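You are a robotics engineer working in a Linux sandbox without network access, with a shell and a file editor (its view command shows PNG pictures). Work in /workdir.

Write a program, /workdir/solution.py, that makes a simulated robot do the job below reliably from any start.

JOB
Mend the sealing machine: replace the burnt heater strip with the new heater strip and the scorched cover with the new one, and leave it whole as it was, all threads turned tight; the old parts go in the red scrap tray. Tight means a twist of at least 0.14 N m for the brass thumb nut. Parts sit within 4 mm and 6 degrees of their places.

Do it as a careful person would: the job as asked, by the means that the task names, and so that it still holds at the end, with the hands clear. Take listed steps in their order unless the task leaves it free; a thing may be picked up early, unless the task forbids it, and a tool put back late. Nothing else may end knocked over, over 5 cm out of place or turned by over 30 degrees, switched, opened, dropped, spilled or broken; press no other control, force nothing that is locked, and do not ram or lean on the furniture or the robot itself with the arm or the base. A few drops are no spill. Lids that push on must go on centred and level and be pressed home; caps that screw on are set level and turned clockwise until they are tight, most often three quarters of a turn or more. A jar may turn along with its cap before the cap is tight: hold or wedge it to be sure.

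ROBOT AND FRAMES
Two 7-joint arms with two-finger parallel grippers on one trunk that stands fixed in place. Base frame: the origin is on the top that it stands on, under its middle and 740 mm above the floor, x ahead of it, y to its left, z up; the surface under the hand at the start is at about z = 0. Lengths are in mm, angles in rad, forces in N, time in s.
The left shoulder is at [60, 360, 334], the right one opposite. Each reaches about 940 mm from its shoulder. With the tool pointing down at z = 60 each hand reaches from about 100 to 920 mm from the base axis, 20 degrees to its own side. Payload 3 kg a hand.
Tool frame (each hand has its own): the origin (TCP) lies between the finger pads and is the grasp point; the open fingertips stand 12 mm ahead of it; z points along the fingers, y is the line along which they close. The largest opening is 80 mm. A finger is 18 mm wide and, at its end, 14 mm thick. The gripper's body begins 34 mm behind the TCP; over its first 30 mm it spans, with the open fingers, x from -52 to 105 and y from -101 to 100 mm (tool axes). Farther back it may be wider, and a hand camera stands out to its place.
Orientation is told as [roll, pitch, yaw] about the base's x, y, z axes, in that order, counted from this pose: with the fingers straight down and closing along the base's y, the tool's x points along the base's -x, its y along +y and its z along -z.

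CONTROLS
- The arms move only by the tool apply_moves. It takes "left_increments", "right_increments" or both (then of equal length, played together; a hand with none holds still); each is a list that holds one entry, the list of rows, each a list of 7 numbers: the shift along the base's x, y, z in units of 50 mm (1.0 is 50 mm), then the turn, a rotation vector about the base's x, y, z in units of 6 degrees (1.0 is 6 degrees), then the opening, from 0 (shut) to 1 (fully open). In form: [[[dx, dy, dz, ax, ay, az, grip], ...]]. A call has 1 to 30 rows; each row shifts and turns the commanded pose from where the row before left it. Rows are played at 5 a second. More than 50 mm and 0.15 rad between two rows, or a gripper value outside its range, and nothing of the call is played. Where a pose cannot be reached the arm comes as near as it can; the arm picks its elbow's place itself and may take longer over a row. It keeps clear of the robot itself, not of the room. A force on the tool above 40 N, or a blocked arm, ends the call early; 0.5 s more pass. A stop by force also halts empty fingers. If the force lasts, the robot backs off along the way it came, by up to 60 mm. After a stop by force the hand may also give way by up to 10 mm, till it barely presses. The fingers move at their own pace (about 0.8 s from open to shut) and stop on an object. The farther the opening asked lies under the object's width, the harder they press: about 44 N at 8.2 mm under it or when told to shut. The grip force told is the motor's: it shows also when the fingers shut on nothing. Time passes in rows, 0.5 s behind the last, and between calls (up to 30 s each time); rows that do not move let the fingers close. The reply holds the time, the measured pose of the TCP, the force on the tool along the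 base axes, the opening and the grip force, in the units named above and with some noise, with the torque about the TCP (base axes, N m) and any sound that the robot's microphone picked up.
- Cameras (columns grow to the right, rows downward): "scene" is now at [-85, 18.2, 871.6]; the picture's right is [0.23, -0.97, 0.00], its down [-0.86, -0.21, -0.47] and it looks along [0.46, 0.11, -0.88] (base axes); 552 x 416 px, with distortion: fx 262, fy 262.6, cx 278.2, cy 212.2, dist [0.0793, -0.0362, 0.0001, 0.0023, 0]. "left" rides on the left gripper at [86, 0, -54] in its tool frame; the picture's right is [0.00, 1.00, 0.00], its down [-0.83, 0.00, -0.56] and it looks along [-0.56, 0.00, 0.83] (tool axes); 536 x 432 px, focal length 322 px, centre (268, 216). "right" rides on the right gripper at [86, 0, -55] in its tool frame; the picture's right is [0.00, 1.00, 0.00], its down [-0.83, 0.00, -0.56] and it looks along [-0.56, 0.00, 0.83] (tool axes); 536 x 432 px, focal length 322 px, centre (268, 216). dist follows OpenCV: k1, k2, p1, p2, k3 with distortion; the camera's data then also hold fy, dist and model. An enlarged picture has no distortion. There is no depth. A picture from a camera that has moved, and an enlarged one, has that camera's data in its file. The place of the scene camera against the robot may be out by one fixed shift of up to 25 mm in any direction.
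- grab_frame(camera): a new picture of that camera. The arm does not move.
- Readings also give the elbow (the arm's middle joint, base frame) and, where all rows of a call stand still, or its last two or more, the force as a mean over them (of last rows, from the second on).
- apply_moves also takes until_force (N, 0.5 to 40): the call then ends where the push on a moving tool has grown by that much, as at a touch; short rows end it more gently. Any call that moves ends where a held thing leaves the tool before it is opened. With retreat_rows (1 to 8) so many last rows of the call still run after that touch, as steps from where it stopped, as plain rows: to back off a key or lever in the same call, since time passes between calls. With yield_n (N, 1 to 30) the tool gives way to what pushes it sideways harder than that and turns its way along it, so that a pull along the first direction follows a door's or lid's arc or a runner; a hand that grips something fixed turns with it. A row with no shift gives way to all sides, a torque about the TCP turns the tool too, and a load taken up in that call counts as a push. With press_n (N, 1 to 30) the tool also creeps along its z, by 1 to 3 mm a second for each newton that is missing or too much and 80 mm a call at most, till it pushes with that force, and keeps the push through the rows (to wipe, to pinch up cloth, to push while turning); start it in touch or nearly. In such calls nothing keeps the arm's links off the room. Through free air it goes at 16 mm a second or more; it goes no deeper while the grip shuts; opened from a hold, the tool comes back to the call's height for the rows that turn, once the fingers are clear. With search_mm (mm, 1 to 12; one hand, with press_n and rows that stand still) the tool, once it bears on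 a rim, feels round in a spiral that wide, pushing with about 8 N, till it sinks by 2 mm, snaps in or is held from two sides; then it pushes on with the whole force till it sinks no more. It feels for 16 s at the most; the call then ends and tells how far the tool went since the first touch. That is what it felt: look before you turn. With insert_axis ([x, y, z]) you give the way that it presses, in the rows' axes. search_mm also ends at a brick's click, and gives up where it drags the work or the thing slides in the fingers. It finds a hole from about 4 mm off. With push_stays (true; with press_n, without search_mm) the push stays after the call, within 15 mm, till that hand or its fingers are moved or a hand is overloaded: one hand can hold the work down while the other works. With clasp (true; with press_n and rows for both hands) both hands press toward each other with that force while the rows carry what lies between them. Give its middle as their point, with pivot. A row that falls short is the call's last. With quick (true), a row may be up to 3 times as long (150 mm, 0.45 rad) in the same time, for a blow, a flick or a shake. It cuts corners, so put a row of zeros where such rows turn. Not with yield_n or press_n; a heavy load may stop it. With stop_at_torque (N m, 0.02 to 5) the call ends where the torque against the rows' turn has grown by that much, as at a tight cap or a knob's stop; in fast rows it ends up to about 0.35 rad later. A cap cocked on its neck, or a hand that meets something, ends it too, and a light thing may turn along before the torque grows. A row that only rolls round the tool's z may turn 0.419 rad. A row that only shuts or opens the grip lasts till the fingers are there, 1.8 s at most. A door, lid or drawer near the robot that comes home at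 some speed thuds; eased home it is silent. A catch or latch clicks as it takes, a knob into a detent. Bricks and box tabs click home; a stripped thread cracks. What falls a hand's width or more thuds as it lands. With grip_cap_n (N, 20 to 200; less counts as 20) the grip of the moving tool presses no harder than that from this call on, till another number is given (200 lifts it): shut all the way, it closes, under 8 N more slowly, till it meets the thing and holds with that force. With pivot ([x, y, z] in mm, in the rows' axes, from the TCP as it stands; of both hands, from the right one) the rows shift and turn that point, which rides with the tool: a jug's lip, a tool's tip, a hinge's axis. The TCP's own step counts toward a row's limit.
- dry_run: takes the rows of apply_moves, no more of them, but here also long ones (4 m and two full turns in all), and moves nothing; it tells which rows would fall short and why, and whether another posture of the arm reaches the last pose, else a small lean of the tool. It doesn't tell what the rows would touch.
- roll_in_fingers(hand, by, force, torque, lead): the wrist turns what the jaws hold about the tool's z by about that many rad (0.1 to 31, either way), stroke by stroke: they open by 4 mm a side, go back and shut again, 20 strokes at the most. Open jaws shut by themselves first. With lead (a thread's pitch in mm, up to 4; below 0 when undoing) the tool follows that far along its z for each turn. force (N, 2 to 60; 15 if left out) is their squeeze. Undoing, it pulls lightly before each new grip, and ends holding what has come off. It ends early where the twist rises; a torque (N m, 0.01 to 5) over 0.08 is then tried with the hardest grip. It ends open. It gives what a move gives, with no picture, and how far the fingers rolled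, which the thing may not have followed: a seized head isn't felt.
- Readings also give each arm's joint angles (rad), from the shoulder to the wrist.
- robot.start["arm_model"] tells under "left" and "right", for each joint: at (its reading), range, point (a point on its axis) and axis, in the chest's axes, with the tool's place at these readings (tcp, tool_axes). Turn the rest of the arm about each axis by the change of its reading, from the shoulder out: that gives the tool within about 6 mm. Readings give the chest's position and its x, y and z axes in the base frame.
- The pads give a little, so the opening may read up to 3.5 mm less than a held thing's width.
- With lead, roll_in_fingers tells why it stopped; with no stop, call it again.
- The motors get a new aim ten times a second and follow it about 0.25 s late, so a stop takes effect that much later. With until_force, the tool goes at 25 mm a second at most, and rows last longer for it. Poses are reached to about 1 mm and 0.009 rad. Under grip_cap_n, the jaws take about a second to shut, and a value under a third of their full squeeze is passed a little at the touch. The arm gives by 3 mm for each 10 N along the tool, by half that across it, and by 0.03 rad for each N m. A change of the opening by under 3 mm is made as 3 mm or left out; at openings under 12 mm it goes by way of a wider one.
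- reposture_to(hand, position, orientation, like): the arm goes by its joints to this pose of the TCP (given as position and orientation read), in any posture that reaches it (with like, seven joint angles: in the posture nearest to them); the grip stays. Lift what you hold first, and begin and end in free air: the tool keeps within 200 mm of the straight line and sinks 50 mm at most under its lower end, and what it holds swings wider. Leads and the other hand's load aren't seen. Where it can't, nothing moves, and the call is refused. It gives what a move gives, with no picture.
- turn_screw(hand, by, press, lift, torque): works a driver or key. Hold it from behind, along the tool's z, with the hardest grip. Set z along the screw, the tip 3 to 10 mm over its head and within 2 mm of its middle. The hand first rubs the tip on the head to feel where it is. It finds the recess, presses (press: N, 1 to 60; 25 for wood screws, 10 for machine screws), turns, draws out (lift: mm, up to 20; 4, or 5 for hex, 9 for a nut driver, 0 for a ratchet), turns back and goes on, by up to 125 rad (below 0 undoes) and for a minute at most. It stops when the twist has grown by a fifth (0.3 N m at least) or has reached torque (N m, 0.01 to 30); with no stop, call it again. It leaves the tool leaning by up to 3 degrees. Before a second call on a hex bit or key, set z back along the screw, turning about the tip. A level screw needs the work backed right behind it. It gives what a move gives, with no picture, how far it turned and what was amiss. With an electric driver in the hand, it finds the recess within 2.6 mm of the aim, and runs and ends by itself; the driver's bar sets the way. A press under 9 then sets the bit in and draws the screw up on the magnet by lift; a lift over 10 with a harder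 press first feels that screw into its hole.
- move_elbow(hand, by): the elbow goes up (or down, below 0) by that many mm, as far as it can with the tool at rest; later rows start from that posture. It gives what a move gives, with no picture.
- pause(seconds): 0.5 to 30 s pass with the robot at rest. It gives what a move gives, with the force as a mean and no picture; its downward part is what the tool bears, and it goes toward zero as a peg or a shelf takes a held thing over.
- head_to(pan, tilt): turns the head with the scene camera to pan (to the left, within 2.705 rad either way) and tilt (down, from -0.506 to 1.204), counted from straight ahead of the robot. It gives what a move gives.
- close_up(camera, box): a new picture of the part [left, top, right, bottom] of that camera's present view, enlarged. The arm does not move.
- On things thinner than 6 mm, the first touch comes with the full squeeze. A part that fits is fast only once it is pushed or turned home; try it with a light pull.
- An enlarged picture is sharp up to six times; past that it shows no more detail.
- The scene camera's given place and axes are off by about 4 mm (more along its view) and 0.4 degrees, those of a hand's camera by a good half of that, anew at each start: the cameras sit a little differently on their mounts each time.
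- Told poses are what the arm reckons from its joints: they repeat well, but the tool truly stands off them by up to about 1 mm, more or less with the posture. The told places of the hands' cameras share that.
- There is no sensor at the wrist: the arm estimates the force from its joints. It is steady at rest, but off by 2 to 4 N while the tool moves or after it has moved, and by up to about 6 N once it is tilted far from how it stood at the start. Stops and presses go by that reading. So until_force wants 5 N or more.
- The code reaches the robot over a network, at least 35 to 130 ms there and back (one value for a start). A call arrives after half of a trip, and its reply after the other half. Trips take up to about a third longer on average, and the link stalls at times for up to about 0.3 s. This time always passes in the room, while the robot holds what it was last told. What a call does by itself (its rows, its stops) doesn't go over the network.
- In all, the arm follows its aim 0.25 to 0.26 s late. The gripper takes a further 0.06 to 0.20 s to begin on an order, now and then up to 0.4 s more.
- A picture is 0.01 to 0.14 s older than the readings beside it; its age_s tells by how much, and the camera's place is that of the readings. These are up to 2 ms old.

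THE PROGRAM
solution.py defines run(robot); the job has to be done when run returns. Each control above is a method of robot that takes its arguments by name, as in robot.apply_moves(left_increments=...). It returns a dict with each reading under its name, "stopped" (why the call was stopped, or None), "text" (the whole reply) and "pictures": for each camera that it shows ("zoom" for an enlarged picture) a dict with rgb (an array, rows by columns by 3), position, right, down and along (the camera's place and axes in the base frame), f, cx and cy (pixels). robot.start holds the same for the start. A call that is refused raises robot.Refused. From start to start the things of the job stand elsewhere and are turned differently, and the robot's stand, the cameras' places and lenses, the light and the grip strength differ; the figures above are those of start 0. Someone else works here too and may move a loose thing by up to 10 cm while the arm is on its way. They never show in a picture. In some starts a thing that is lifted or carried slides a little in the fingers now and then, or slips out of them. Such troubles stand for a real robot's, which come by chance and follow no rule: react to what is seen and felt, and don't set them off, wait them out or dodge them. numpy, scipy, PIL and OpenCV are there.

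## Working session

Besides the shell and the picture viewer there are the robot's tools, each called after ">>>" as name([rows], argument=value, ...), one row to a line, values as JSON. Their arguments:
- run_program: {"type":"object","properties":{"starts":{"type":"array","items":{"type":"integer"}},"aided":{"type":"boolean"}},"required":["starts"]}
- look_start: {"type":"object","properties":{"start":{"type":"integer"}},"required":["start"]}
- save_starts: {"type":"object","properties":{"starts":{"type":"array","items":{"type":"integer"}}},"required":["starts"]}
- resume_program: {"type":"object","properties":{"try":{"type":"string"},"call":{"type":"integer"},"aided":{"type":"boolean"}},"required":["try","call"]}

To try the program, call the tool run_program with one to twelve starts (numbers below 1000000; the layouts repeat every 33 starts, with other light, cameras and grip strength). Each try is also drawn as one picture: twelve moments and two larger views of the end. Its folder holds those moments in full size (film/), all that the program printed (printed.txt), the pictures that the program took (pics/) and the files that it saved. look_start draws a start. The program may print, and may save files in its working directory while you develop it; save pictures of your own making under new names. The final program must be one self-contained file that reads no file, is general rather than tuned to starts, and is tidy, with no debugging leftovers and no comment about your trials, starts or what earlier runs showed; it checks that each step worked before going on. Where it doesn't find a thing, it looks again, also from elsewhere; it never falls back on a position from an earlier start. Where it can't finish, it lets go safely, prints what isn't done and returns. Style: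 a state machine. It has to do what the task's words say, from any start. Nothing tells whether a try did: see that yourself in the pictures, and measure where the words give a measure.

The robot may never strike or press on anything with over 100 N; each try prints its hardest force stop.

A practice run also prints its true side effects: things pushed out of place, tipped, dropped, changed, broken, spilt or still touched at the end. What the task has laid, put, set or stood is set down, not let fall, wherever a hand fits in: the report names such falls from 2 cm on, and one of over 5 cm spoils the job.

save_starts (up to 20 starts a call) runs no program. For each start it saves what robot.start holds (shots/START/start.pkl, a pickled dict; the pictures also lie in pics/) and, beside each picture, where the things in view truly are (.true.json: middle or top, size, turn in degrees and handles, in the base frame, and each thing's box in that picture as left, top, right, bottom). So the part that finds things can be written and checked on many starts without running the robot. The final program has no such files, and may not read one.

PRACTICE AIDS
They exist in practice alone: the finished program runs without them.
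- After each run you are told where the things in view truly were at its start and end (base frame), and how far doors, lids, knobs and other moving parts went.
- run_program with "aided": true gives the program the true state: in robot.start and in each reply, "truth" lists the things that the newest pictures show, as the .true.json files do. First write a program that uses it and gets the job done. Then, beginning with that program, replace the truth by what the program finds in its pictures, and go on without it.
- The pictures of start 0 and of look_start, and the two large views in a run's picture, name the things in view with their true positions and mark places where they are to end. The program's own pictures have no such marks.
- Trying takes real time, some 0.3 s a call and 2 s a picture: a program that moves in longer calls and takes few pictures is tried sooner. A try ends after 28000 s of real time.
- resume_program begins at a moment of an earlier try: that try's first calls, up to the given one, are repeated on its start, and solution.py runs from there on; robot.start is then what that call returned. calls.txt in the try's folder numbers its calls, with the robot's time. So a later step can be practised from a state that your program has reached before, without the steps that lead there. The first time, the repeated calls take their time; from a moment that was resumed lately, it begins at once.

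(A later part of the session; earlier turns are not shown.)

```bash
cd /workdir; cat src/f_looking.py
```

```text
# ---------------------------------------------------------------------------------------------------- finding things

ASIDE = {"left": tool_at(520, 440, 420), "right": tool_at(400, -250, 350)}
# The arms' usual joints there, and the left one's with its shoulder turned away so that the other gets at the left nut.
POSTURES = {"left": (-0.25, -0.3, 0.1, 2.17, 0.0, 1.27, -0.2), "right": (0.3, -0.5, 0.0, 2.5, 0.0, 1.1, 0.3)}
LEFT_TUCKED_AWAY = (1.0, -0.57, -0.97, 2.14, -0.47, 1.37, 0.2)
# Where the camera goes, about the place where a thing went missing; and the heights at which it is looked for.
SEARCH_ROUND = ((0, 0), (0, -90), (-80, 0), (0, 90), (80, 0), (0, -230), (0, 230), (-150, -130), (-150, 130),
                (190, -130), (190, 130))
SEARCH_HEIGHTS = (3, 19, 35, 52, 70)
Sighting = namedtuple("Sighting", "merit sure lie pose middle")


def lookouts(hand, place, away):
    """Tool poses from which the camera looks at a place from that far away, the steepest views first."""
    for lean, yaw in itertools.product((30, 10, -10), (0, hand.bearing(place))):
        tool = tool_at(yaw=yaw, lean=lean)
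        yield flat(*place[:3, 3] - moved(tool @ hand.mount, (0, 0, away))) @ tool


def rested(part, pose):
    """A part's pose, laid level on one of the surfaces if it is nearly there."""
    laid = level(pose, min(SURFACES, key=lambda z: abs(z - pose[2, 3])))
    off = moved(laid, part.bulk.corners) - moved(pose, part.bulk.corners)
    return laid if np.abs(off[:, 2]).max() < 3.5 else pose


class Looker:
    """Both hands, of which one is at work at a time, and how its camera keeps track of the things."""

    def __init__(self, robot):
        readings = dict(robot.start)
        self.left, self.right = Hand(robot, "left", readings), Hand(robot, "right", readings)
        self.hand, self.room = self.left, Room()
        self.at = self.room.at

    @property
    def idle(self):
        return self.right if self.hand is self.left else self.left

    def go_aside(self, hand, to_rest=False):
        """Take a hand aside, and its arm into the posture for work or for rest."""
        if not self.room.travel(hand, ASIDE[hand.side], opening=FULL_OPENING):
            hand.move(raised(hand.aim, max(ASIDE[hand.side][2, 3] - hand.aim[2, 3], 0)), pace=10, until_force=15)
        hand.take_posture(ASIDE[hand.side], LEFT_TUCKED_AWAY if to_rest and hand is self.left else POSTURES[hand.side])

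    def use(self, hand):
        """Bring a hand to work, and the other one to rest."""
        if hand is not self.hand:
            self.go_aside(self.hand, to_rest=True)
            self.hand = hand
            self.go_aside(hand)

    def can_go(self, goal, **options):
        return self.room.travel(self.hand, goal, **options)

    def go(self, goal, **options):
        if not self.can_go(goal, **options):
            raise Setback(f"the {self.hand.side} hand finds no way")

    def look_at(self, place, away):
        """Turn the camera on a place. Tells whether the hand got there."""
        return any(self.can_go(pose, opening=FULL_OPENING) for pose in lookouts(self.hand, place, away))

    def look(self, box=None):
        """A view from the hand; a whole one also tells anew how its load lies in the fingers."""
        hand = self.hand
        view = hand.view(box)
        if hand.load and box is None:
            self.check_hold(view)
        if hand.load:
            view.screens.append(([hand.load.bulk], hand.pose @ hand.held))
        return view

    def check_hold(self, view):
        """Find how the load lies in the fingers. It may have slid down, and tipped about the line between them.

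        A part whose end is out of sight gets less support as it is.
        """
        hand, part = self.hand, self.hand.load
        spans = (0, 0, 2, 0, 0, 0) if part in NUTS else (3, 0, 1.5, 0, 2, 0)
        loose = (0, 0.2, 0, 0, 0, 0) if part in NUTS else (0, 0.3, 0, 0, 0, 0.5)

        def slid(sink, tip):
            seen = fit([view], part.solids, raised(hand.pose @ pitched(tip) @ hand.held, -sink), spans, loose=loose)
            return seen._replace(support=seen.support - 0.003 * (abs(sink) + abs(tip)))

        best = slid(0, 0)
        if best.support < (0.85 if best.spread[0] < 2 else 0.76):
            tips = (0,) if part in NUTS else range(-12, 13, 4)
            best = max((slid(sink, tip) for sink in (-2, 0, 3, 6, 9) for tip in tips), key=lambda seen: seen.support)
        if best.support > 0.5:
            hand.held = inv(hand.pose) @ best.pose

    def judged(self, views, part, seen):
        """A fit, with no support where the colour is wrong or where the part's twin is known to lie."""
        coloured = colour_share(views, part, seen.pose, self.room.things(part)) > (0.2 if part.lie else 0.4)
        twin = any(other is not part and other.kind == part.kind and distance(place, seen.pose) < 12
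                   for other, place in self.at.items())
        return seen if coloured and not twin else seen._replace(support=0.0, merit=0.0)

    def match(self, views, part, pose):
        """Fit a part that lies near a pose, as high and as tilted as that."""
        spans = (12 if part in STRIPS else 4, 4, 0, 0, 0, 0 if part.round else 2 if part.length > 30 else 10)
        seen = fit(views, part.solids, pose, spans, self.room.things(part), loose=(0, 0, 0.7, 0, 0, 0))
        return self.judged(views, part, seen._replace(pose=pose @ level(inv(pose) @ seen.pose, 0)))

    def scan(self, view, part, guess, reach, swing):
        """Fits of a part at its likeliest places round a guess."""
        found = [self.match([view], part, pose) for pose in candidates(view, part, guess, reach, swing)]
        return [seen for seen in found if seen.spread[:2].max() < 1.5]

    def find(self, part, middle):
        """Look for a part that has not been seen yet, far round the middle of where it belongs."""
        if part not in self.at:
            best = max(self.scan(self.look(), part, middle, 180, 35), key=lambda seen: seen.merit, default=None)
            if best is None or best.support < (0.5 if part.tint else 0.65):
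                raise Lost(part, middle, "is not in sight")
            self.room.note(part, best.pose)

    def spot(self, part, view=None):
        """See a part where it was left, or else near there. Returns how far it was off; 0 where it is hidden."""
        view, known = view or self.look(), self.at[part]
        stayed = best = self.match([view], part, known)
        if np.isinf(stayed.spread[0]):
            return 0.0
        if stayed.support < 0.9:
            best = max([stayed, *self.scan(view, part, known, 130, 20)],
                       key=lambda seen: seen.merit + 0.06 * (seen is stayed))
        off = distance(best.pose, known) + abs(np.radians(heading(inv(known) @ best.pose))) * part.length / 2
        if best.support < (0.8 if off > 12 else 0.5 if part.tint else 0.65):
            raise Lost(part, known, "is not seen where it was left")
        self.room.note(part, best.pose)
        return off

    def try_lie(self, views, part, lie, middle):
        """Fit a part to several views, taking it to lie in a certain way with its middle near a pose."""
        part.assume(lie)
        centre, others = flat(*part.bulk.corners.mean(0)), self.room.things(part)
        if part in NUTS:
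            stages = [(6, 6, 10, 0, 0, 0), (2, 2, 2, 10, 0, 0) if part.round else (2, 2, 2, 0, 0, 15)]
        elif part.hold:
            stages = [(0, 8, 10, 0, 20, 4), (25, 2, 2, 0, 0, 0), (0, 5, 7, 15, 0, 0)]
        else:
            stages = [(12, 12, 0, 0, 0, 3)]
        pose = middle @ inv(centre)
        for spans in stages:
            seen = fit(views, part.solids, pose, spans, others, loose=(3, 3, 3, 6, 4, 2) if part.hold else None)
            pose = seen.pose
        seen = self.judged(views, part, seen)
        lies_there = abs(gaps(skin(part.solids), [pose], others)[0]) < 4 and seen.spread[:3].max() < 1.5
        usual = lie == (UPSIDE_DOWN if part in NUTS else 0)
        merit = (seen.support + seen.merit) / 2 + 0.08 * usual + 0.2 * lies_there - 0.1 * abs(pose[2, 1])
        return Sighting(merit, lies_there and seen.support > 0.92 - 0.02 * len(views), lie, pose, pose @ centre)

    def recognise(self, views, part, guesses):
        """The likeliest way that a part lies: upright at one of the guesses, or otherwise at one of the best."""
        found = sorted((self.try_lie(views, part, 0, guess) for guess in guesses), key=lambda seen: -seen.merit)
        places = [seen.middle for k, seen in enumerate(found)
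                  if all(np.linalg.norm((other.middle - seen.middle)[:3, 3]) > 8 for other in found[:k])][:3]
        if part in NUTS:
            others = [(UPSIDE_DOWN, np.eye(4))] + [(lie, flat(yaw=yaw) @ pitched(slant)) for yaw in range(0, 360, 30)
                                                   for lie, slant in ((1, 0), (0, NUT_SLANT))]
        else:
            others = [(lie, rolled(roll)) for lie in range(4) for roll in (0, -30, 30) if part.hold][1:]
        for place, (lie, turn) in itertools.product(places, others):
            found.append(self.try_lie(views, part, lie, place @ rolled(-roll_of(place)) @ turn))
        return max(found, key=lambda seen: seen.merit)

    def seek(self, part, near):
        """Look down round a place from one side after the other till the views agree on where a part lies."""
        views, guesses = [], []
        for shift in SEARCH_ROUND:
            place = level(flat(*shift) @ near, 30)
            if self.look_at(place, 220 + 0.6 * part.length):
                views.append(self.look())
                views[-1].screens += self.room.bounds()
                guesses += self.guesses(views, part, place)
            if len(views) > 2 and guesses:
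                self.review(views, part)
                seen = self.recognise(views, part, guesses)
                guesses = [seen.middle]
                if seen.sure:
                    part.assume(seen.lie)
                    self.room.note(part, rested(part, seen.pose))
                    return
        raise Setback(f"the {part.name} is nowhere to be seen")

    def review(self, views, lost):
        """See whether the things on the table, other than the lost one, have been nudged."""
        for thing in [thing for thing, pose in self.at.items() if thing is not lost and pose[2, 3] < DECK - 5]:
            spans = (12, 12, 0, 0, 0, 8 if thing.hold else 3)
            seen = fit(views, thing.solids, self.at[thing], spans, self.room.things(thing, lost))
            if seen.support > 0.8 and seen.spread[:2].max() < 0.4:
                self.room.note(thing, seen.pose)

    def guesses(self, views, part, place):
        """Where the last view may show the middle of a part. In every other view, known edges are passed over."""
        part.assume(UPSIDE_DOWN if len(views) % 3 == 0 else 0)
        heights, swing = (SEARCH_HEIGHTS, 90) if part.hold else ((0,), 40)
        known = self.room.things(part) if len(views) % 2 else ()
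        return [pose @ flat(*part.bulk.corners.mean(0)) for height in heights
                for pose in candidates(views[-1], part, level(place, height), 170, swing, 3, 15, known)]
```

```bash
cd /workdir; cat src/g_handling.py
```

```text
# ------------------------------------------------------------------------------------------------ taking and putting

HIGH_HOVER, LOW_HOVER = 85.0, 32.0
# Where one hand passes a part to the other.
MEETING = flat(340, 0, 400)
# The moves (x, y, z and yaw) by which a part may be dragged, the shortest first.
DRAGS = sorted(itertools.product(range(-150, 151, 25), range(-200, 201, 25), (0,), range(-80, 81, 20)),
               key=lambda drag: np.linalg.norm(np.multiply(drag, (1, 1, 1, 1.5))))[1:]
# A part's pose and lie, and the tool's pose in the part's frame.
Grasp = namedtuple("Grasp", "pose lie tool")


def tool_in(hold):
    """The tool's pose in a part's frame."""
    return tool_at(-hold.along, 0, hold.height, 0, hold.lean)


def approach(grasp):
    return raised(grasp, HIGH_HOVER), backed(grasp, LOW_HOVER), grasp


def righting_tips(part):
    """How a part is tipped when it is set down, so that it falls a quarter turn nearer to upright; the surest first."""
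    if part in NUTS:
        return [pitched(tip) for tip in ((), (-65, -55), (-75, -68), (65, 55))[part.lie] + (0,)]
    return [rolled(tip) for tip in ((), (-30, -24), (), (30, 24))[part.lie] + (0,)]


class Handler(Looker):
    """What both hands can do with any part. attempts counts the tries at a grasp since the last one that held."""

    attempts = 0

    def seat_for(self, hand, part):
        """A part's seat, turned so that the hand that brings it has its camera toward its own arm."""
        return self.room.seat(part) @ flat(yaw=180 if hand is self.left else 0)

    def hands_for(self, part):
        return (self.left, self.right) if part in SPARES else (self.right,)

    def turns(self, hand, part):
        """The poses and lies that are the same to a part, each with a cost: the camera is best toward the own arm."""
        pose = self.at[part]
        if part.round:
            square = heading(self.at[SEALER]) - 90 - heading(pose)
            ways = {yaw: pose @ flat(yaw=square + yaw) for yaw in range(-170, 181, 10)}
            return [(way, part.lie, abs(yaw) / 45 + abs(roll_of(way)) // 8) for yaw, way in ways.items()]
        return [(way, lie, abs(wrap(heading(way) - hand.bearing(way))) / 20)
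                for way, lie in ((pose, part.lie), (pose @ flat(yaw=180), -part.lie))]

    def pinches(self, hand, part):
        """All ways to hold a part, each with a cost. Where the part leans aside, the tool need not lean with it.

        A fallen nut can be righted only from about its best lean.
        """
        leeway = 3 if part in NUTS and part.lie else 7
        for pose, lie, cost in self.turns(hand, part):
            along, height, best_lean, _, _, side = part.shapes[lie].hold
            leans = [lean for lean in range(best_lean - 48, max(best_lean, 38) + 1, 8) if lean > min(best_lean, -4) - 8]
            shifts = [shift for shift in (8, -8, -20, 25, -50, 50, -75) if abs(along + shift) < part.length / 2 - 20]
            skews = {0, -10, 10, -round(roll_of(pose), -1)}
            for lean, shift, skew in itertools.product(leans, [0, *shifts], skews):
                tool = flat(z=side / 2) @ rolled(skew) @ tool_at(-along - shift, 0, height - side / 2, 0, lean)
                yield cost + abs(lean - best_lean) / leeway + abs(shift) / 25 + abs(skew) / 4, Grasp(pose, lie, tool)

    def grasps(self, hand, part, bound_for):
        """Ways to hold a part that leave room for the hand, here and where the part is bound for; the best first."""
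        opened, shut = (skin(fingers(opening), 5) for opening in (part.hold.opening, part.hold.width + 2))
        for _, (pose, lie, tool) in sorted(self.pinches(hand, part), key=lambda pinch: pinch[0]):
            depth = part.hold.side - max(moved(tool, shut[s * shut[:, 1] > 0])[:, 2].min() for s in SIDES)
            tools = np.array([raised(tool, rise) for rise in np.arange(0, max(depth - 2, 0.1), 0.5)])
            room = np.minimum(gaps(np.r_[opened, shut], pose @ tools, self.room.things(part)),
                              gaps(opened, tools, [(part.shapes[lie].solids, np.eye(4))]))
            for free in tools[room > 1][:1] if depth > 2 else ():
                if self.room.admits(hand, [place @ free for place in (pose, *bound_for)]):
                    yield Grasp(pose, lie, free)

    def hover(self, part, skip):
        """Bring a hand over a part, passing by so many ways to hold it. Returns the tool's pose in the part's frame.

        A grasp in which the part can go straight to its seat comes first. With no grasp at all, it returns None.
        """
        seatable = part in (FRAME, *SPARES) and not part.lie
        for to_seat, hand in itertools.product((True, False) if seatable else (False,), self.hands_for(part)):
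            grasps = list(itertools.islice(self.grasps(hand, part, [self.seat_for(hand, part)] * to_seat), 24))
            for pose, lie, tool in grasps[skip:] + grasps[:skip]:
                self.use(hand)
                high, *lower = approach(pose @ tool)
                if self.can_go(high, then=lower, opening=part.hold.opening):
                    part.assume(lie)
                    self.at[part] = pose
                    hand.raise_elbow()
                    return tool
        return None

    def presses(self, hand, part, opening):
        """Tool poses with both fingertips on a part's back and over its base, one behind the other; roomiest first."""
        pose, tips = self.at[part], skin(fingers(opening), 5)
        _, y, z = np.array([point for point in skin(part.solids, 3) if abs(point[0]) < 70]).T
        back, base = y[z > z.max() - 1], y[z < z.min() + 1]
        right, left = max(back.min(), base.min()), min(back.max(), base.max())
        spots = [(0, 0)] if part in NUTS else [(along, across) for along in (0, 25, -25, 50, -50, 90, -90)
                                               for across in (left - 4, right + 4, left + 3, right - 3)
                                               if abs(along) < part.length / 2 - 30]
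        turns = range(0, 360, 20) if part in NUTS else (90, -90)
        presses = [backed(tool_at(*moved(pose, (*spot, z.max())), heading(pose) + turn, lean), FINGERTIP)
                   for lean, spot, turn in itertools.product((0, 10, -10, 20, -20), spots, turns)]
        room = gaps(tips, presses, self.room.things(part))
        return [presses[i] for i in np.argsort(room < 4, kind="stable")
                if room[i] > 1.5 and self.room.admits(hand, [presses[i]])][:8]

    def drags(self, hand, part):
        """Ways for a part past all things to where the hand can take it, each as the moves from where it lies."""
        pose, (along, height, lean, opening, _, _) = self.at[part], part.hold
        about, things = flat(*pose[:2, 3]), self.room.things(part) + self.room.bounds()
        outline, tips = skin([part.bulk]) + (0, 0, 4), skin(fingers(opening + 12))
        least = min(gaps(outline, [pose], things)[0], 3) - 0.5
        for drag in DRAGS:
            moves = np.array([about @ flat(*np.multiply(drag, share)) @ inv(about) for share in np.linspace(0, 1, 9)])
            if gaps(outline, moves @ pose, things).min() > least:
                goal = moves[-1] @ level(pose, moved(pose, part.bulk.corners)[:, 2].min())
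                tools = [goal @ flat(yaw=turn) @ tool_at(-along, 0, max(height, 17), 0, tip)
                         for turn in (0, 180) for tip in {0, lean}]
                if any(gaps(tips, [tool], things)[0] > 1
                       and self.room.admits(hand, [tool @ flat(y=side) for side in both(12)])
                       and self.room.route(hand, raised(tool, HIGH_HOVER), [tool]) for tool in tools):
                    yield moves

    def dislodge(self, part):
        """Drag a loose part out to where there is room for the hand, pressing lightly on its back."""
        opening = 0 if part in NUTS else 45
        for hand in () if self.room.seated(part) else self.hands_for(part)[::-1]:
            self.use(hand)
            presses = self.presses(hand, part, opening)
            for moves, press in itertools.product(itertools.islice(self.drags(hand, part), 5 * bool(presses)), presses):
                if self.can_go(raised(press, 45), then=moves @ press, opening=opening):
                    if self.spot(part) > 4:
                        return
                    hand.creep(raised(press, -6), 14, 6)
                    if abs(hand.pose[2, 3] - press[2, 3]) > 2.5:
                        raise Lost(part, self.at[part], "is not felt where it was seen")
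                    hand.follow(hand.trace([hand.aim] * 2 + [*moves @ hand.aim], 4, 2), press_n=7)
                    hand.release(45)
                    self.attempts = 0
                    raise Lost(part, moves[-1] @ self.at.pop(part), "has been dragged out")
        raise Setback(f"no hand can get at the {part.name}")

    def close_in(self, part, grasp):
        """From the hover, bring the open fingers round a part, watching that it stays. Tells whether they are."""
        hand, watched = self.hand, SEALER if part in STRIPS and self.room.seated(part) else part
        if self.spot(watched) > 12:
            return False
        hand.move(backed(self.at[part] @ grasp, LOW_HOVER))
        if self.spot(watched) > 8:
            return False
        goal = self.at[part] @ grasp
        hand.settle(backed(goal, LOW_HOVER), [(0, 0, 0), (0, 40, 0)], 0.6, 3)
        start = hand.aim
        hand.creep(backed(start, -LOW_HOVER))
        if (inv(goal) @ hand.pose)[2, 3] > -2.5 and self.spot(watched) < 3:
            return True
        hand.move(backed(start, 20))
        return False

    def close_on(self, part):
        """Shut the fingers on a part. Tells whether they have it; one that lay on its side may read any width."""
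        hand = self.hand
        hand.grip(0)
        if hand.read("width") < EMPTY or (abs(hand.read("width") - part.hold.width) > 2.2 and part.lie % 2 == 0):
            hand.grip(part.hold.opening)
            return False
        hand.take_up(part, self.at.pop(part))
        return True

    def lift(self, part, pull):
        """Get hold of a part and pull it up with no more than that force. Tells whether it came; if not it is left."""
        for _ in range(6):
            self.attempts += 1
            grasp = self.hover(part, 2 * max(self.attempts - 2, 0))
            if grasp is None:
                self.dislodge(part)
            elif self.close_in(part, grasp):
                if self.close_on(part):
                    break
                self.hand.move(backed(self.hand.aim, HIGH_HOVER))
        else:
            raise Lost(part, self.at[part], "is not caught by the fingers")
        hand, start, self.attempts = self.hand, self.hand.aim, 0
        free = off_the_feet(part, hand.pose @ hand.held) @ raised(start, 24)
        if hand.move(free, pace=min(pull / 9, 1.5), until_force=pull):
            hand.move(start, pace=2.5, until_force=8)
            self.let_go()
            return False
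        hand.move(raised(hand.aim, 10))
        self.look()
        return True

    def take(self, part, pull=12.0):
        if self.hand.load is not part and not self.lift(part, pull):
            raise Setback(f"the {part.name} does not come free")

    def let_go(self, place=None):
        """Open the fingers and draw back. The load stays at the place, or else as it was held."""
        hand, part = self.hand, self.hand.load
        self.at[part] = hand.pose @ hand.held if place is None else place
        hand.grip_nothing(part.hold.opening)
        hand.move(backed(hand.aim, 20), pace=10)
        hand.move(raised(hand.aim, HIGH_HOVER - 20))

    def lower_onto(self, place, above, tolerance=0.35, slow=30.0):
        """Lower the load from that far above a place till it touches. Returns how far it then is above the place."""
        hand = self.hand
        goal, half = place @ inv(hand.held), hand.load.length / 2
        hand.settle(raised(goal, above), moved(hand.held, [(-half, 0, 0), (half, 0, 0)]), tolerance)
        hand.creep(raised(hand.aim, goal[2, 3] - hand.pose[2, 3] - 3), slow, 6)
        if hand.pose[2, 3] - goal[2, 3] > 1.5:
            self.look()
        return (hand.pose @ hand.held - place)[2, 3]

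    def landing(self, place, tip):
        """The load's pose when, tipped so, it or the opened fingers touch the floor of a place."""
        hand, load = self.hand, corners_of(self.hand.load.solids)
        pose = place @ tip @ flat(z=-load[:, 2].mean())
        points = np.r_[load, moved(inv(hand.held), corners_of(fingers(hand.load.hold.opening)))]
        return raised(pose, place[2, 3] - moved(pose, points)[:, 2].min())

    def put(self, places, tips=(np.eye(4),), holds=()):
        """Set the load down on the first of the places that the hand can get to, if possible in the holds too.

        Returns how it was tipped, or None if there is no such place.
        """
        hand, part = self.hand, self.hand.load
        doubt = 16 if part.lie else 5
        for tip, wanted, place in itertools.product(tips, (holds, ()) if holds else [()], places):
            goal = self.landing(place, tip) @ inv(hand.held)
            retakes = [pose for hold in wanted for pose in approach(place @ tool_in(hold))[::2]]
            if self.can_go(raised(goal, 25 + doubt + part.length / 14), then=[goal, *retakes]):
                break
        else:
            return None
        self.look()
        if self.lower_onto(self.landing(place, tip), 15 + doubt, 1.5, 4 + doubt) > doubt:
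            hand.move(raised(hand.aim, 25), pace=10)
            raise Setback(f"the {part.name} does not come to lie")
        hand.move(raised(hand.aim, 1.5))
        self.let_go(place)
        return tip

    def lay_down(self):
        """Lay the load where it can wait and be taken well, and as nearly upright as can be."""
        part = self.hand.load
        tip = self.put(self.room.rests(self.hand), righting_tips(part), {part.hold, part.shapes[0].hold})
        if tip is None:
            raise Setback(f"there is no room for the {part.name}")
        if tilt(tip) > 1 or part.lie % 2:
            raise Lost(part, self.at[part], "has been tipped over")
        self.spot(part)

    def turn_over(self):
        """Pass a load that is upside down to the other hand, which takes it from the other side."""
        giver, taker, part = self.hand, self.idle, self.hand.load
        along, height, _, opening, width, _ = part.shapes[0].hold
        self.go(MEETING @ rolled(-90 * giver.sign) @ inv(giver.held))
        self.go_aside(taker)
        self.look()
        upright = giver.pose @ giver.held @ part.frame
        beside_giver = (inv(upright) @ giver.pose)[0, 3] - 42
        grasp = upright @ tool_at(min(-along, beside_giver), 0, height + 3 * (part is FRAME), 0, 30)
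        if self.room.travel(taker, backed(grasp, 70), [grasp], opening):
            taker.creep(grasp)
            taker.grip(0)
            if abs(taker.read("width") - width) < 2.2:
                part.assume(0)
                taker.take_up(part, upright)
                self.hand = taker
            self.idle.grip_nothing(FULL_OPENING)
            self.idle.move(backed(self.idle.aim, 70), pace=10)
        self.go_aside(self.idle, to_rest=True)
        self.look()
```

```bash
cd /workdir; cat src/h_job.py
```

```text
# ------------------------------------------------------------------------------------------------------------ the job

RUNNING_GRIP, STROKE_OPENING = 15.2, 29.0
TIGHT_TWIST = 0.14
OVERLOOK = {"left": tool_at(330, 460, 320, 0, 30), "right": tool_at(230, 40, 355, 0, 20)}
# Shifts along and across the finger pads, tried in turn where a part does not go onto its seat.
AIMS_OFF = ((0, 0), (0, 0), (1.4, 0), (-1.4, 0), (0, 1.2), (0, -1.2), (2.8, 0), (-2.8, 0))


class Mechanic(Handler):
    """What is done to the sealer's parts."""

    def overlook(self, hand):
        """Take a hand to where it sees its side of the table; its camera is measured the first time."""
        self.use(hand)
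        for shift in (0, -50, 50):
            self.go(flat(shift, shift / 2) @ OVERLOOK[hand.side], opening=FULL_OPENING)
            if hand.mount is not None or hand.calibrate():
                return
        raise Setback(f"the {hand.side} camera does not make out the fingers")

    def tray_places(self, part):
        """Places in the scrap tray with room for a part and the fingers: the cover on the left, the strip on the right.

        Those a little above the floor come last; they are for where the hand would meet the sealer.
        """
        rows = (25, 33, 15, -33) if part is OLD_COVER else (-32, -38, -24, -16, 20, 30, 38)
        play, beside = 143 - part.length / 2, part.hold.opening / 2 + 14
        outline = skin([block(both(part.length / 2), both(beside), (0, 5))])
        places = [self.at[TRAY] @ flat(x * play, y, TRAY_FLOOR + rise)
                  for rise, y, x in itertools.product((0, 9), rows, (0, 0.5, -0.5, 1, -1))]
        return list(itertools.compress(places, gaps(outline, places, self.room.things(TRAY, part)) > 1))

    def look_into_tray(self):
        """See where the scrap tray stands, and what should lie in it."""
        self.use(self.right)
        if not self.look_at(self.at[TRAY] @ flat(-25), 310):
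            raise Setback("the right hand does not get over the scrap tray")
        view = self.look()
        for part in [TRAY, *filter(self.room.in_tray, SCRAP)]:
            self.spot(part, view)

    def scrapped(self, part):
        """Whether a part lies in the scrap tray, and leaves room there for the strip if that is still to come."""
        return self.room.in_tray(part) and (self.room.in_tray(OLD_STRIP) or bool(self.tray_places(OLD_STRIP)))

    def scrap(self, part):
        """Set a part down in the scrap tray. One that fell in is taken up once more and set down."""
        fell, self.right.dropped = self.right.dropped is part, None
        if self.hand.load:
            self.look_into_tray()
        if fell or not self.scrapped(part):
            self.take(part)
            if self.put(self.tray_places(part)) is None:
                self.lay_down()
            else:
                self.at[part] = level(self.at[part], TRAY_FLOOR)
        self.look_into_tray()
        if not self.scrapped(part):
            raise Setback(f"the {part.name} is not in the tray")

    def fit_on(self, part, above, slack):
        """Carry a part to its seat on the sealer, and lower it till it bears there. Tells whether it does."""
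        hand, beside = self.hand, flat(*self.at[SEALER][:2, 1] * 25, above + 22)
        for aim_off in AIMS_OFF:
            goal = self.seat_for(hand, part) @ inv(hand.held)
            if not self.can_go(beside @ goal, then=[goal]):
                break
            hand.raise_elbow()
            if self.spot(SEALER) > 8:
                continue
            place = self.seat_for(hand, part) @ flat(*aim_off)
            hand.move(beside @ place @ inv(hand.held))
            if self.lower_onto(place, above) < slack:
                self.let_go(place)
                return True
            hand.move(raised(hand.aim, above + 10), pace=4)
        return False

    def put_on(self, part, above, slack):
        """Bring a part onto its seat. One that does not go there as it is held is laid down, to be taken anew."""
        if not self.room.seated(part):
            self.take(part)
            if part.lie == UPSIDE_DOWN:
                self.turn_over()
            if part.lie or not self.fit_on(part, above, slack):
                self.lay_down()
            else:
                self.spot(part)
        if not self.room.seated(part):
            raise Setback(f"the {part.name} does not lie on its seat")

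    def over_stud(self, nut):
        """Bring the right hand over a nut's stud. Returns the yaws between which it can roll there."""
        self.use(self.right)
        hand, seat = self.right, self.room.seat(nut)
        toward_left_arm = self.left.bearing(seat) + 180
        middle = toward_left_arm if nut is LEFT_NUT else heading(seat) - 20
        low, high = (tool_at(*seat[:2, 3], seat[2, 3] + above, middle) for above in (nut.hold.height, 46))
        self.go(high, then=[low], opening=nut.hold.opening)
        hand.raise_elbow()
        free = [min(hand.reaches([pose @ flat(yaw=-side * yaw) for yaw in range(0, 101, 5)]) for pose in (low, high))
                for side in SIDES]
        ends = [middle + side * (5 * count - 15) for side, count in zip(SIDES, free)]
        if ends[1] - ends[0] < 30:
            raise Setback(f"there is no room to turn the {nut.name}")
        return ends

    def sight_stud(self, nut, ends):
        """Look at a nut's end of the sealer from two sides, to know just where the stud is and the nut, if it is on."""
        hand, views, close_ups = self.right, [], []
        middle, half = np.mean(ends), min(np.ptp(ends) / 2, 40)
        for yaw in (middle - half, middle + half):
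            hand.move(tool_at(*hand.aim[:3, 3], yaw))
            views.append(self.look())
            if not hand.load:
                u, v = views[-1].pixels(moved(self.room.seat(nut), (0, 0, 9)))
                close_ups.append(self.look([int(u - 80), int(v - 64), int(u + 80), int(v + 65)]))
        sealer = self.match(views, SEALER, self.at[SEALER])
        if sealer.support < 0.5:
            raise Lost(SEALER, self.at[SEALER], "is not seen where it was left")
        self.room.note(SEALER, sealer.pose)
        if close_ups:
            seen = max((fit(close_ups, nut.solids, raised(self.room.seat(nut), rise), (1, 1, 0, 0, 0, 0),
                            loose=(0, 0, 0.7, 0, 0, 0)) for rise in np.linspace(0, THREAD_LENGTH, 5)),
                       key=lambda seen: seen.support)
            if seen.support < 0.4:
                raise Lost(nut, self.at[nut], "is not seen on its stud")
            self.at[nut] = seen.pose

    def get_round(self, nut):
        """Bring the open fingers round a nut on its stud. Returns the degrees that they can roll there."""
        hand = self.right
        ends = self.over_stud(nut)
        self.sight_stud(nut, ends)
        grasp = tool_at(*moved(self.at[nut], (0, 0, nut.hold.height)), np.mean(ends))
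        hand.settle(raised(grasp, 22), [(0, 0, 0)], 0.3)
        hand.creep(raised(hand.aim, -22), 0)
        if hand.pose[2, 3] - grasp[2, 3] > 2.5:
            raise Setback(f"the fingers do not get round the {nut.name}")
        return np.ptp(ends)

    def gap_under(self, nut):
        return self.at[nut][2, 3] - self.room.seat(nut)[2, 3]

    def spin(self, nut, turns, sweep_, grip=RUNNING_GRIP):
        """Turn a nut on (or off, below 0) in strokes of sweep_ degrees about the hand's present yaw."""
        hand = self.right
        strokes = int(np.ceil(360 * abs(turns) / sweep_))
        stroke = 360 * turns / strokes
        hand.play(hand.rolled(-stroke / 2, STROKE_OPENING))
        for _ in range(strokes):
            start, forth, gap = hand.aim, hand.rolled(stroke, grip), self.gap_under(nut)
            rise = np.clip(gap - THREAD_PITCH * stroke / 360, 0, THREAD_LENGTH) - gap
            back = [pose for pose, _ in reversed(forth)] + [start, raised(start, rise)]
            if hand.play([(start, grip), *forth, forth[-1], *((pose, STROKE_OPENING) for pose in back)]):
                hand.grip(STROKE_OPENING)
                raise Setback(f"the hand was stopped while turning the {nut.name}")
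            self.at[nut] = raised(self.at[nut], rise)
        hand.play(hand.rolled(stroke / 2, STROKE_OPENING))

    def unscrew(self, nut):
        hand, sweep_ = self.right, self.get_round(nut)
        for turns in (max((THREAD_LENGTH - self.gap_under(nut)) / THREAD_PITCH + 0.25, 0.5), 1.0, 1.0, 2.0):
            self.spin(nut, -0.5, sweep_, grip=0)
            self.spin(nut, -turns, sweep_)
            start = hand.aim
            if not self.close_on(nut):
                raise Setback(f"the {nut.name} is not between the fingers")
            if not hand.feel(14, 1.0, 8):
                hand.move(raised(hand.aim, 14))
                return
            hand.grip_nothing(STROKE_OPENING)
            self.at[nut] = start @ hand.held
            hand.move(start)
        raise Setback(f"the {nut.name} does not come off")

    def nut_off(self, nut):
        if self.room.seated(nut):
            self.unscrew(nut)
        if not self.room.parked(nut):
            self.take(nut)
            self.lay_down()

    def start_nut(self, nut):
        """Set the nut in the hand on its stud and run it down. Tells whether it went on.

        A nut that is upside down sinks deeper before it bears, and takes no thread.
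        """
        hand = self.right
        for aim_off in AIMS_OFF:
            if nut.lie or tilt(pitched(180) @ hand.held) > 8:
                break
            ends = self.over_stud(nut)
            self.sight_stud(nut, ends)
            place = flat(*moved(self.room.seat(nut), (0, 0, THREAD_LENGTH)), np.mean(ends)) @ flat(*aim_off)
            above = self.lower_onto(place, 13, 0.25)
            if above < -2.2:
                nut.assume(UPSIDE_DOWN)
            elif above < 2.5:
                hand.grip_nothing(STROKE_OPENING)
                self.at[nut] = place
                hand.move(tool_at(*hand.aim[:2, 3], place[2, 3] + nut.hold.height + 0.5, np.mean(ends)))
                self.spin(nut, THREAD_LENGTH / THREAD_PITCH + 0.25, np.ptp(ends))
                hand.move(raised(hand.aim, 30), pace=10)
                return True
            hand.move(raised(hand.aim, 18), pace=4)
        return False

    def nut_on(self, nut):
        """Bring a nut onto its stud. One that does not go there as it is held is laid down, to be taken anew."""
        if not self.room.seated(nut):
            self.take(nut)
            if not self.start_nut(nut):
                self.lay_down()
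                raise Setback(f"the {nut.name} does not go onto its stud")

    def bears_twist(self, sweep_):
        """Turn the nut on in the hardest grip. It is tight once its corners force the fingers apart under twist.

        The stroke ends there, since past a corner the squeeze would turn it back.
        """
        hand, middle = self.right, self.right.aim
        hand.play(hand.rolled(-sweep_ / 2, STROKE_OPENING))
        slack, widths, twist, tight = hand.twist(), [], 0.0, False
        hand.grip(0)
        while not tight and len(widths) < sweep_ // 4:
            hand.play(hand.rolled(4, 0) * 2)
            widths.append(hand.read("width"))
            twist = max(twist, hand.read("torque")[2] - slack)
            tight = twist > TIGHT_TWIST and widths[-1] > min(widths) + 0.5
        hand.grip(STROKE_OPENING)
        hand.move(middle)
        return tight

    def tighten(self, nut):
        """Turn a nut on till it is seen down on the strip and felt tight. Tells whether it got so.

        One that does not is taken off again, and from then on held to be upside down.
        """
        if not self.room.seated(nut):
            return False
        for _ in range(4):
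            sweep_, gap = self.get_round(nut), self.gap_under(nut)
            tight = gap < 1.5 and self.bears_twist(min(sweep_, 80))
            if not tight:
                self.spin(nut, max(gap / THREAD_PITCH, 0) + 0.5, sweep_)
            self.right.move(raised(self.right.aim, 30), pace=10)
            if tight:
                return True
        self.unscrew(nut)
        nut.assume(UPSIDE_DOWN)
        return False

    def press_frame(self):
        """Press on the frame's rails, harder and harder. Tells whether it was heard to click home."""
        self.use(self.right)
        hand, rails = self.right, self.room.seat(FRAME) @ tool_at(0, 0, 20)
        self.go(raised(rails, 25), then=[raised(rails, 2)], opening=29)
        hand.settle(raised(rails, 10), [(0, 0, 0)], 0.6, 3)
        hand.feel(-14)
        hand.heard = ""
        for force in (12, 19, 24, 29):
            if "snap" not in hand.heard:
                hand.follow([hand.aim] * 8, press_n=force)
        hand.release(70)
        return "snap" in hand.heard


class Job(Mechanic):
    """The state machine. Each state is a method that returns the next state's name.

    After a setback the arms regroup, and the state begins anew and skips what is already done. Where a thing has been
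    lost, the state retrieve comes first. step is the last of the regular states that was begun.
    """

    def __init__(self, robot):
        super().__init__(robot)
        self.state = self.step = STEPS[0]
        self.loss = None

    def find_sealer(self):
        for hand in (self.right, self.left):
            hand.move(raised(hand.aim, max(350 - hand.aim[2, 3], 0)), opening=FULL_OPENING)
        self.overlook(self.right)
        self.find(WHOLE_SEALER, flat(250, 100, 0, 90))
        self.at[SEALER] = self.at.pop(WHOLE_SEALER)
        for part in AS_FOUND:
            self.at[part] = self.room.seat(part)
        return "find_leaflet"

    def find_leaflet(self):
        sealer, views = self.at[SEALER], [self.look()]
        self.go(tool_at(*sealer[:2, 3] + (0, 20), 380))
        views.append(self.look())
        seen = max((fit(views, LEAFLET, sealer @ flat(x, y), (22, 14, 0, 0, 0, 9), self.room.things())
                    for x in (-20, 20, 60) for y in range(-370, -210, 25)), key=lambda seen: seen.merit)
        sure = seen.support > 0.7 and seen.spread[:2].max() < 3
        self.room.leaflet = ([LEAFLET_ROOM], seen.pose) if sure else ([BEHIND_SEALER], sealer)
        return "find_tray"

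    def find_tray(self):
        beside = flat(*self.at[SEALER][:2, 3] + (30, -290))
        self.look_at(beside, 400)
        self.find(TRAY, beside)
        return "frame_off"

    def frame_off(self):
        if not self.room.parked(FRAME):
            self.take(FRAME, pull=32)
            self.lay_down()
        return "old_cover_out"

    def old_cover_out(self):
        self.scrap(OLD_COVER)
        return "right_nut_off"

    def right_nut_off(self):
        self.nut_off(RIGHT_NUT)
        return "left_nut_off"

    def left_nut_off(self):
        self.nut_off(LEFT_NUT)
        return "old_strip_out"

    def old_strip_out(self):
        self.scrap(OLD_STRIP)
        return "find_spares"

    def find_spares(self):
        self.overlook(self.left)
        self.find(NEW_STRIP, flat(300, 420, RESTS))
        self.find(NEW_COVER, flat(300, 480, TRAY_FLOOR))
        self.at[SPARES_TRAY] = self.at[NEW_STRIP] @ inv(SPARE_RESTS[NEW_STRIP])
        return "new_strip_on"

    def new_strip_on(self):
        self.put_on(NEW_STRIP, 23, 2.5)
        return "left_nut_on"

    def left_nut_on(self):
        self.nut_on(LEFT_NUT)
        return "left_nut_tight"

    def left_nut_tight(self):
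        return "right_nut_on" if self.tighten(LEFT_NUT) else "left_nut_on"

    def right_nut_on(self):
        self.nut_on(RIGHT_NUT)
        return "right_nut_tight"

    def right_nut_tight(self):
        return "new_cover_on" if self.tighten(RIGHT_NUT) else "right_nut_on"

    def new_cover_on(self):
        self.put_on(NEW_COVER, 19, 2.5)
        return "frame_on"

    def frame_on(self):
        self.put_on(FRAME, 20, 3.5)
        return "frame_home"

    def frame_home(self):
        if self.room.seated(FRAME) and (self.press_frame() or not self.lift(FRAME, pull=7)):
            return "inspect"
        return "frame_on"

    def inspect(self):
        self.look_into_tray()
        for part in SCRAP:
            if not self.room.in_tray(part):
                self.scrap(part)
        self.look_at(self.at[SEALER] @ flat(0, 30, DECK), 260)
        view = self.look()
        for part in (SEALER, FRAME):
            self.spot(part, view)
        return "hands_clear" if self.room.seated(FRAME) else "frame_on"

    def hands_clear(self):
        self.go(ASIDE["right"], opening=FULL_OPENING)
        return "done"

    def retrieve(self):
        hand = self.hand
        hand.move(raised(hand.aim, max(min(50, 200 - hand.aim[2, 3]), 0)), pace=10)
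        self.seek(self.loss.part, self.loss.near)
        return "regroup"

    def regroup(self):
        self.go_aside(self.idle, to_rest=True)
        self.go_aside(self.hand)
        return self.step

    def give_up(self):
        """Set down what is held, lift the hand away, and tell what is left to do."""
        hand = self.hand
        try:
            if hand.load:
                hand.creep(raised(hand.aim, -hand.aim[2, 3]), 10)
                self.let_go()
            hand.move(raised(hand.aim, max(200 - hand.aim[2, 3], 0)), pace=15, until_force=15)
        except (Setback, hand.robot.Refused) as trouble:
            print(f"While letting go: {trouble}.")
        print("Not done:", ", ".join(step.replace("_", " ") for step in STEPS[STEPS.index(self.step):]))

    def work(self):
        visits = Counter()
        while self.state != "done":
            self.step = self.state if self.state in STEPS else self.step
            visits[self.step, self.state] += 1
            if visits[self.step, self.state] > MOST_VISITS:
                return self.give_up()
            try:
                self.state = getattr(self, self.state)()
            except Lost as loss:
                print(f"{self.state}: {loss}.")
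                self.state, self.loss = "retrieve", loss
            except (Setback, self.hand.robot.Refused) as trouble:
                print(f"{self.state}: {trouble}.")
                self.state = "regroup" if self.state in STEPS else self.state
        print("The sealer is mended.")


STEPS = ("find_sealer", "find_leaflet", "find_tray", "frame_off", "old_cover_out", "right_nut_off", "left_nut_off",
         "old_strip_out", "find_spares", "new_strip_on", "left_nut_on", "left_nut_tight", "right_nut_on",
         "right_nut_tight", "new_cover_on", "frame_on", "frame_home", "inspect", "hands_clear")
MOST_VISITS = 10


def run(robot):
    Job(robot).work()
```

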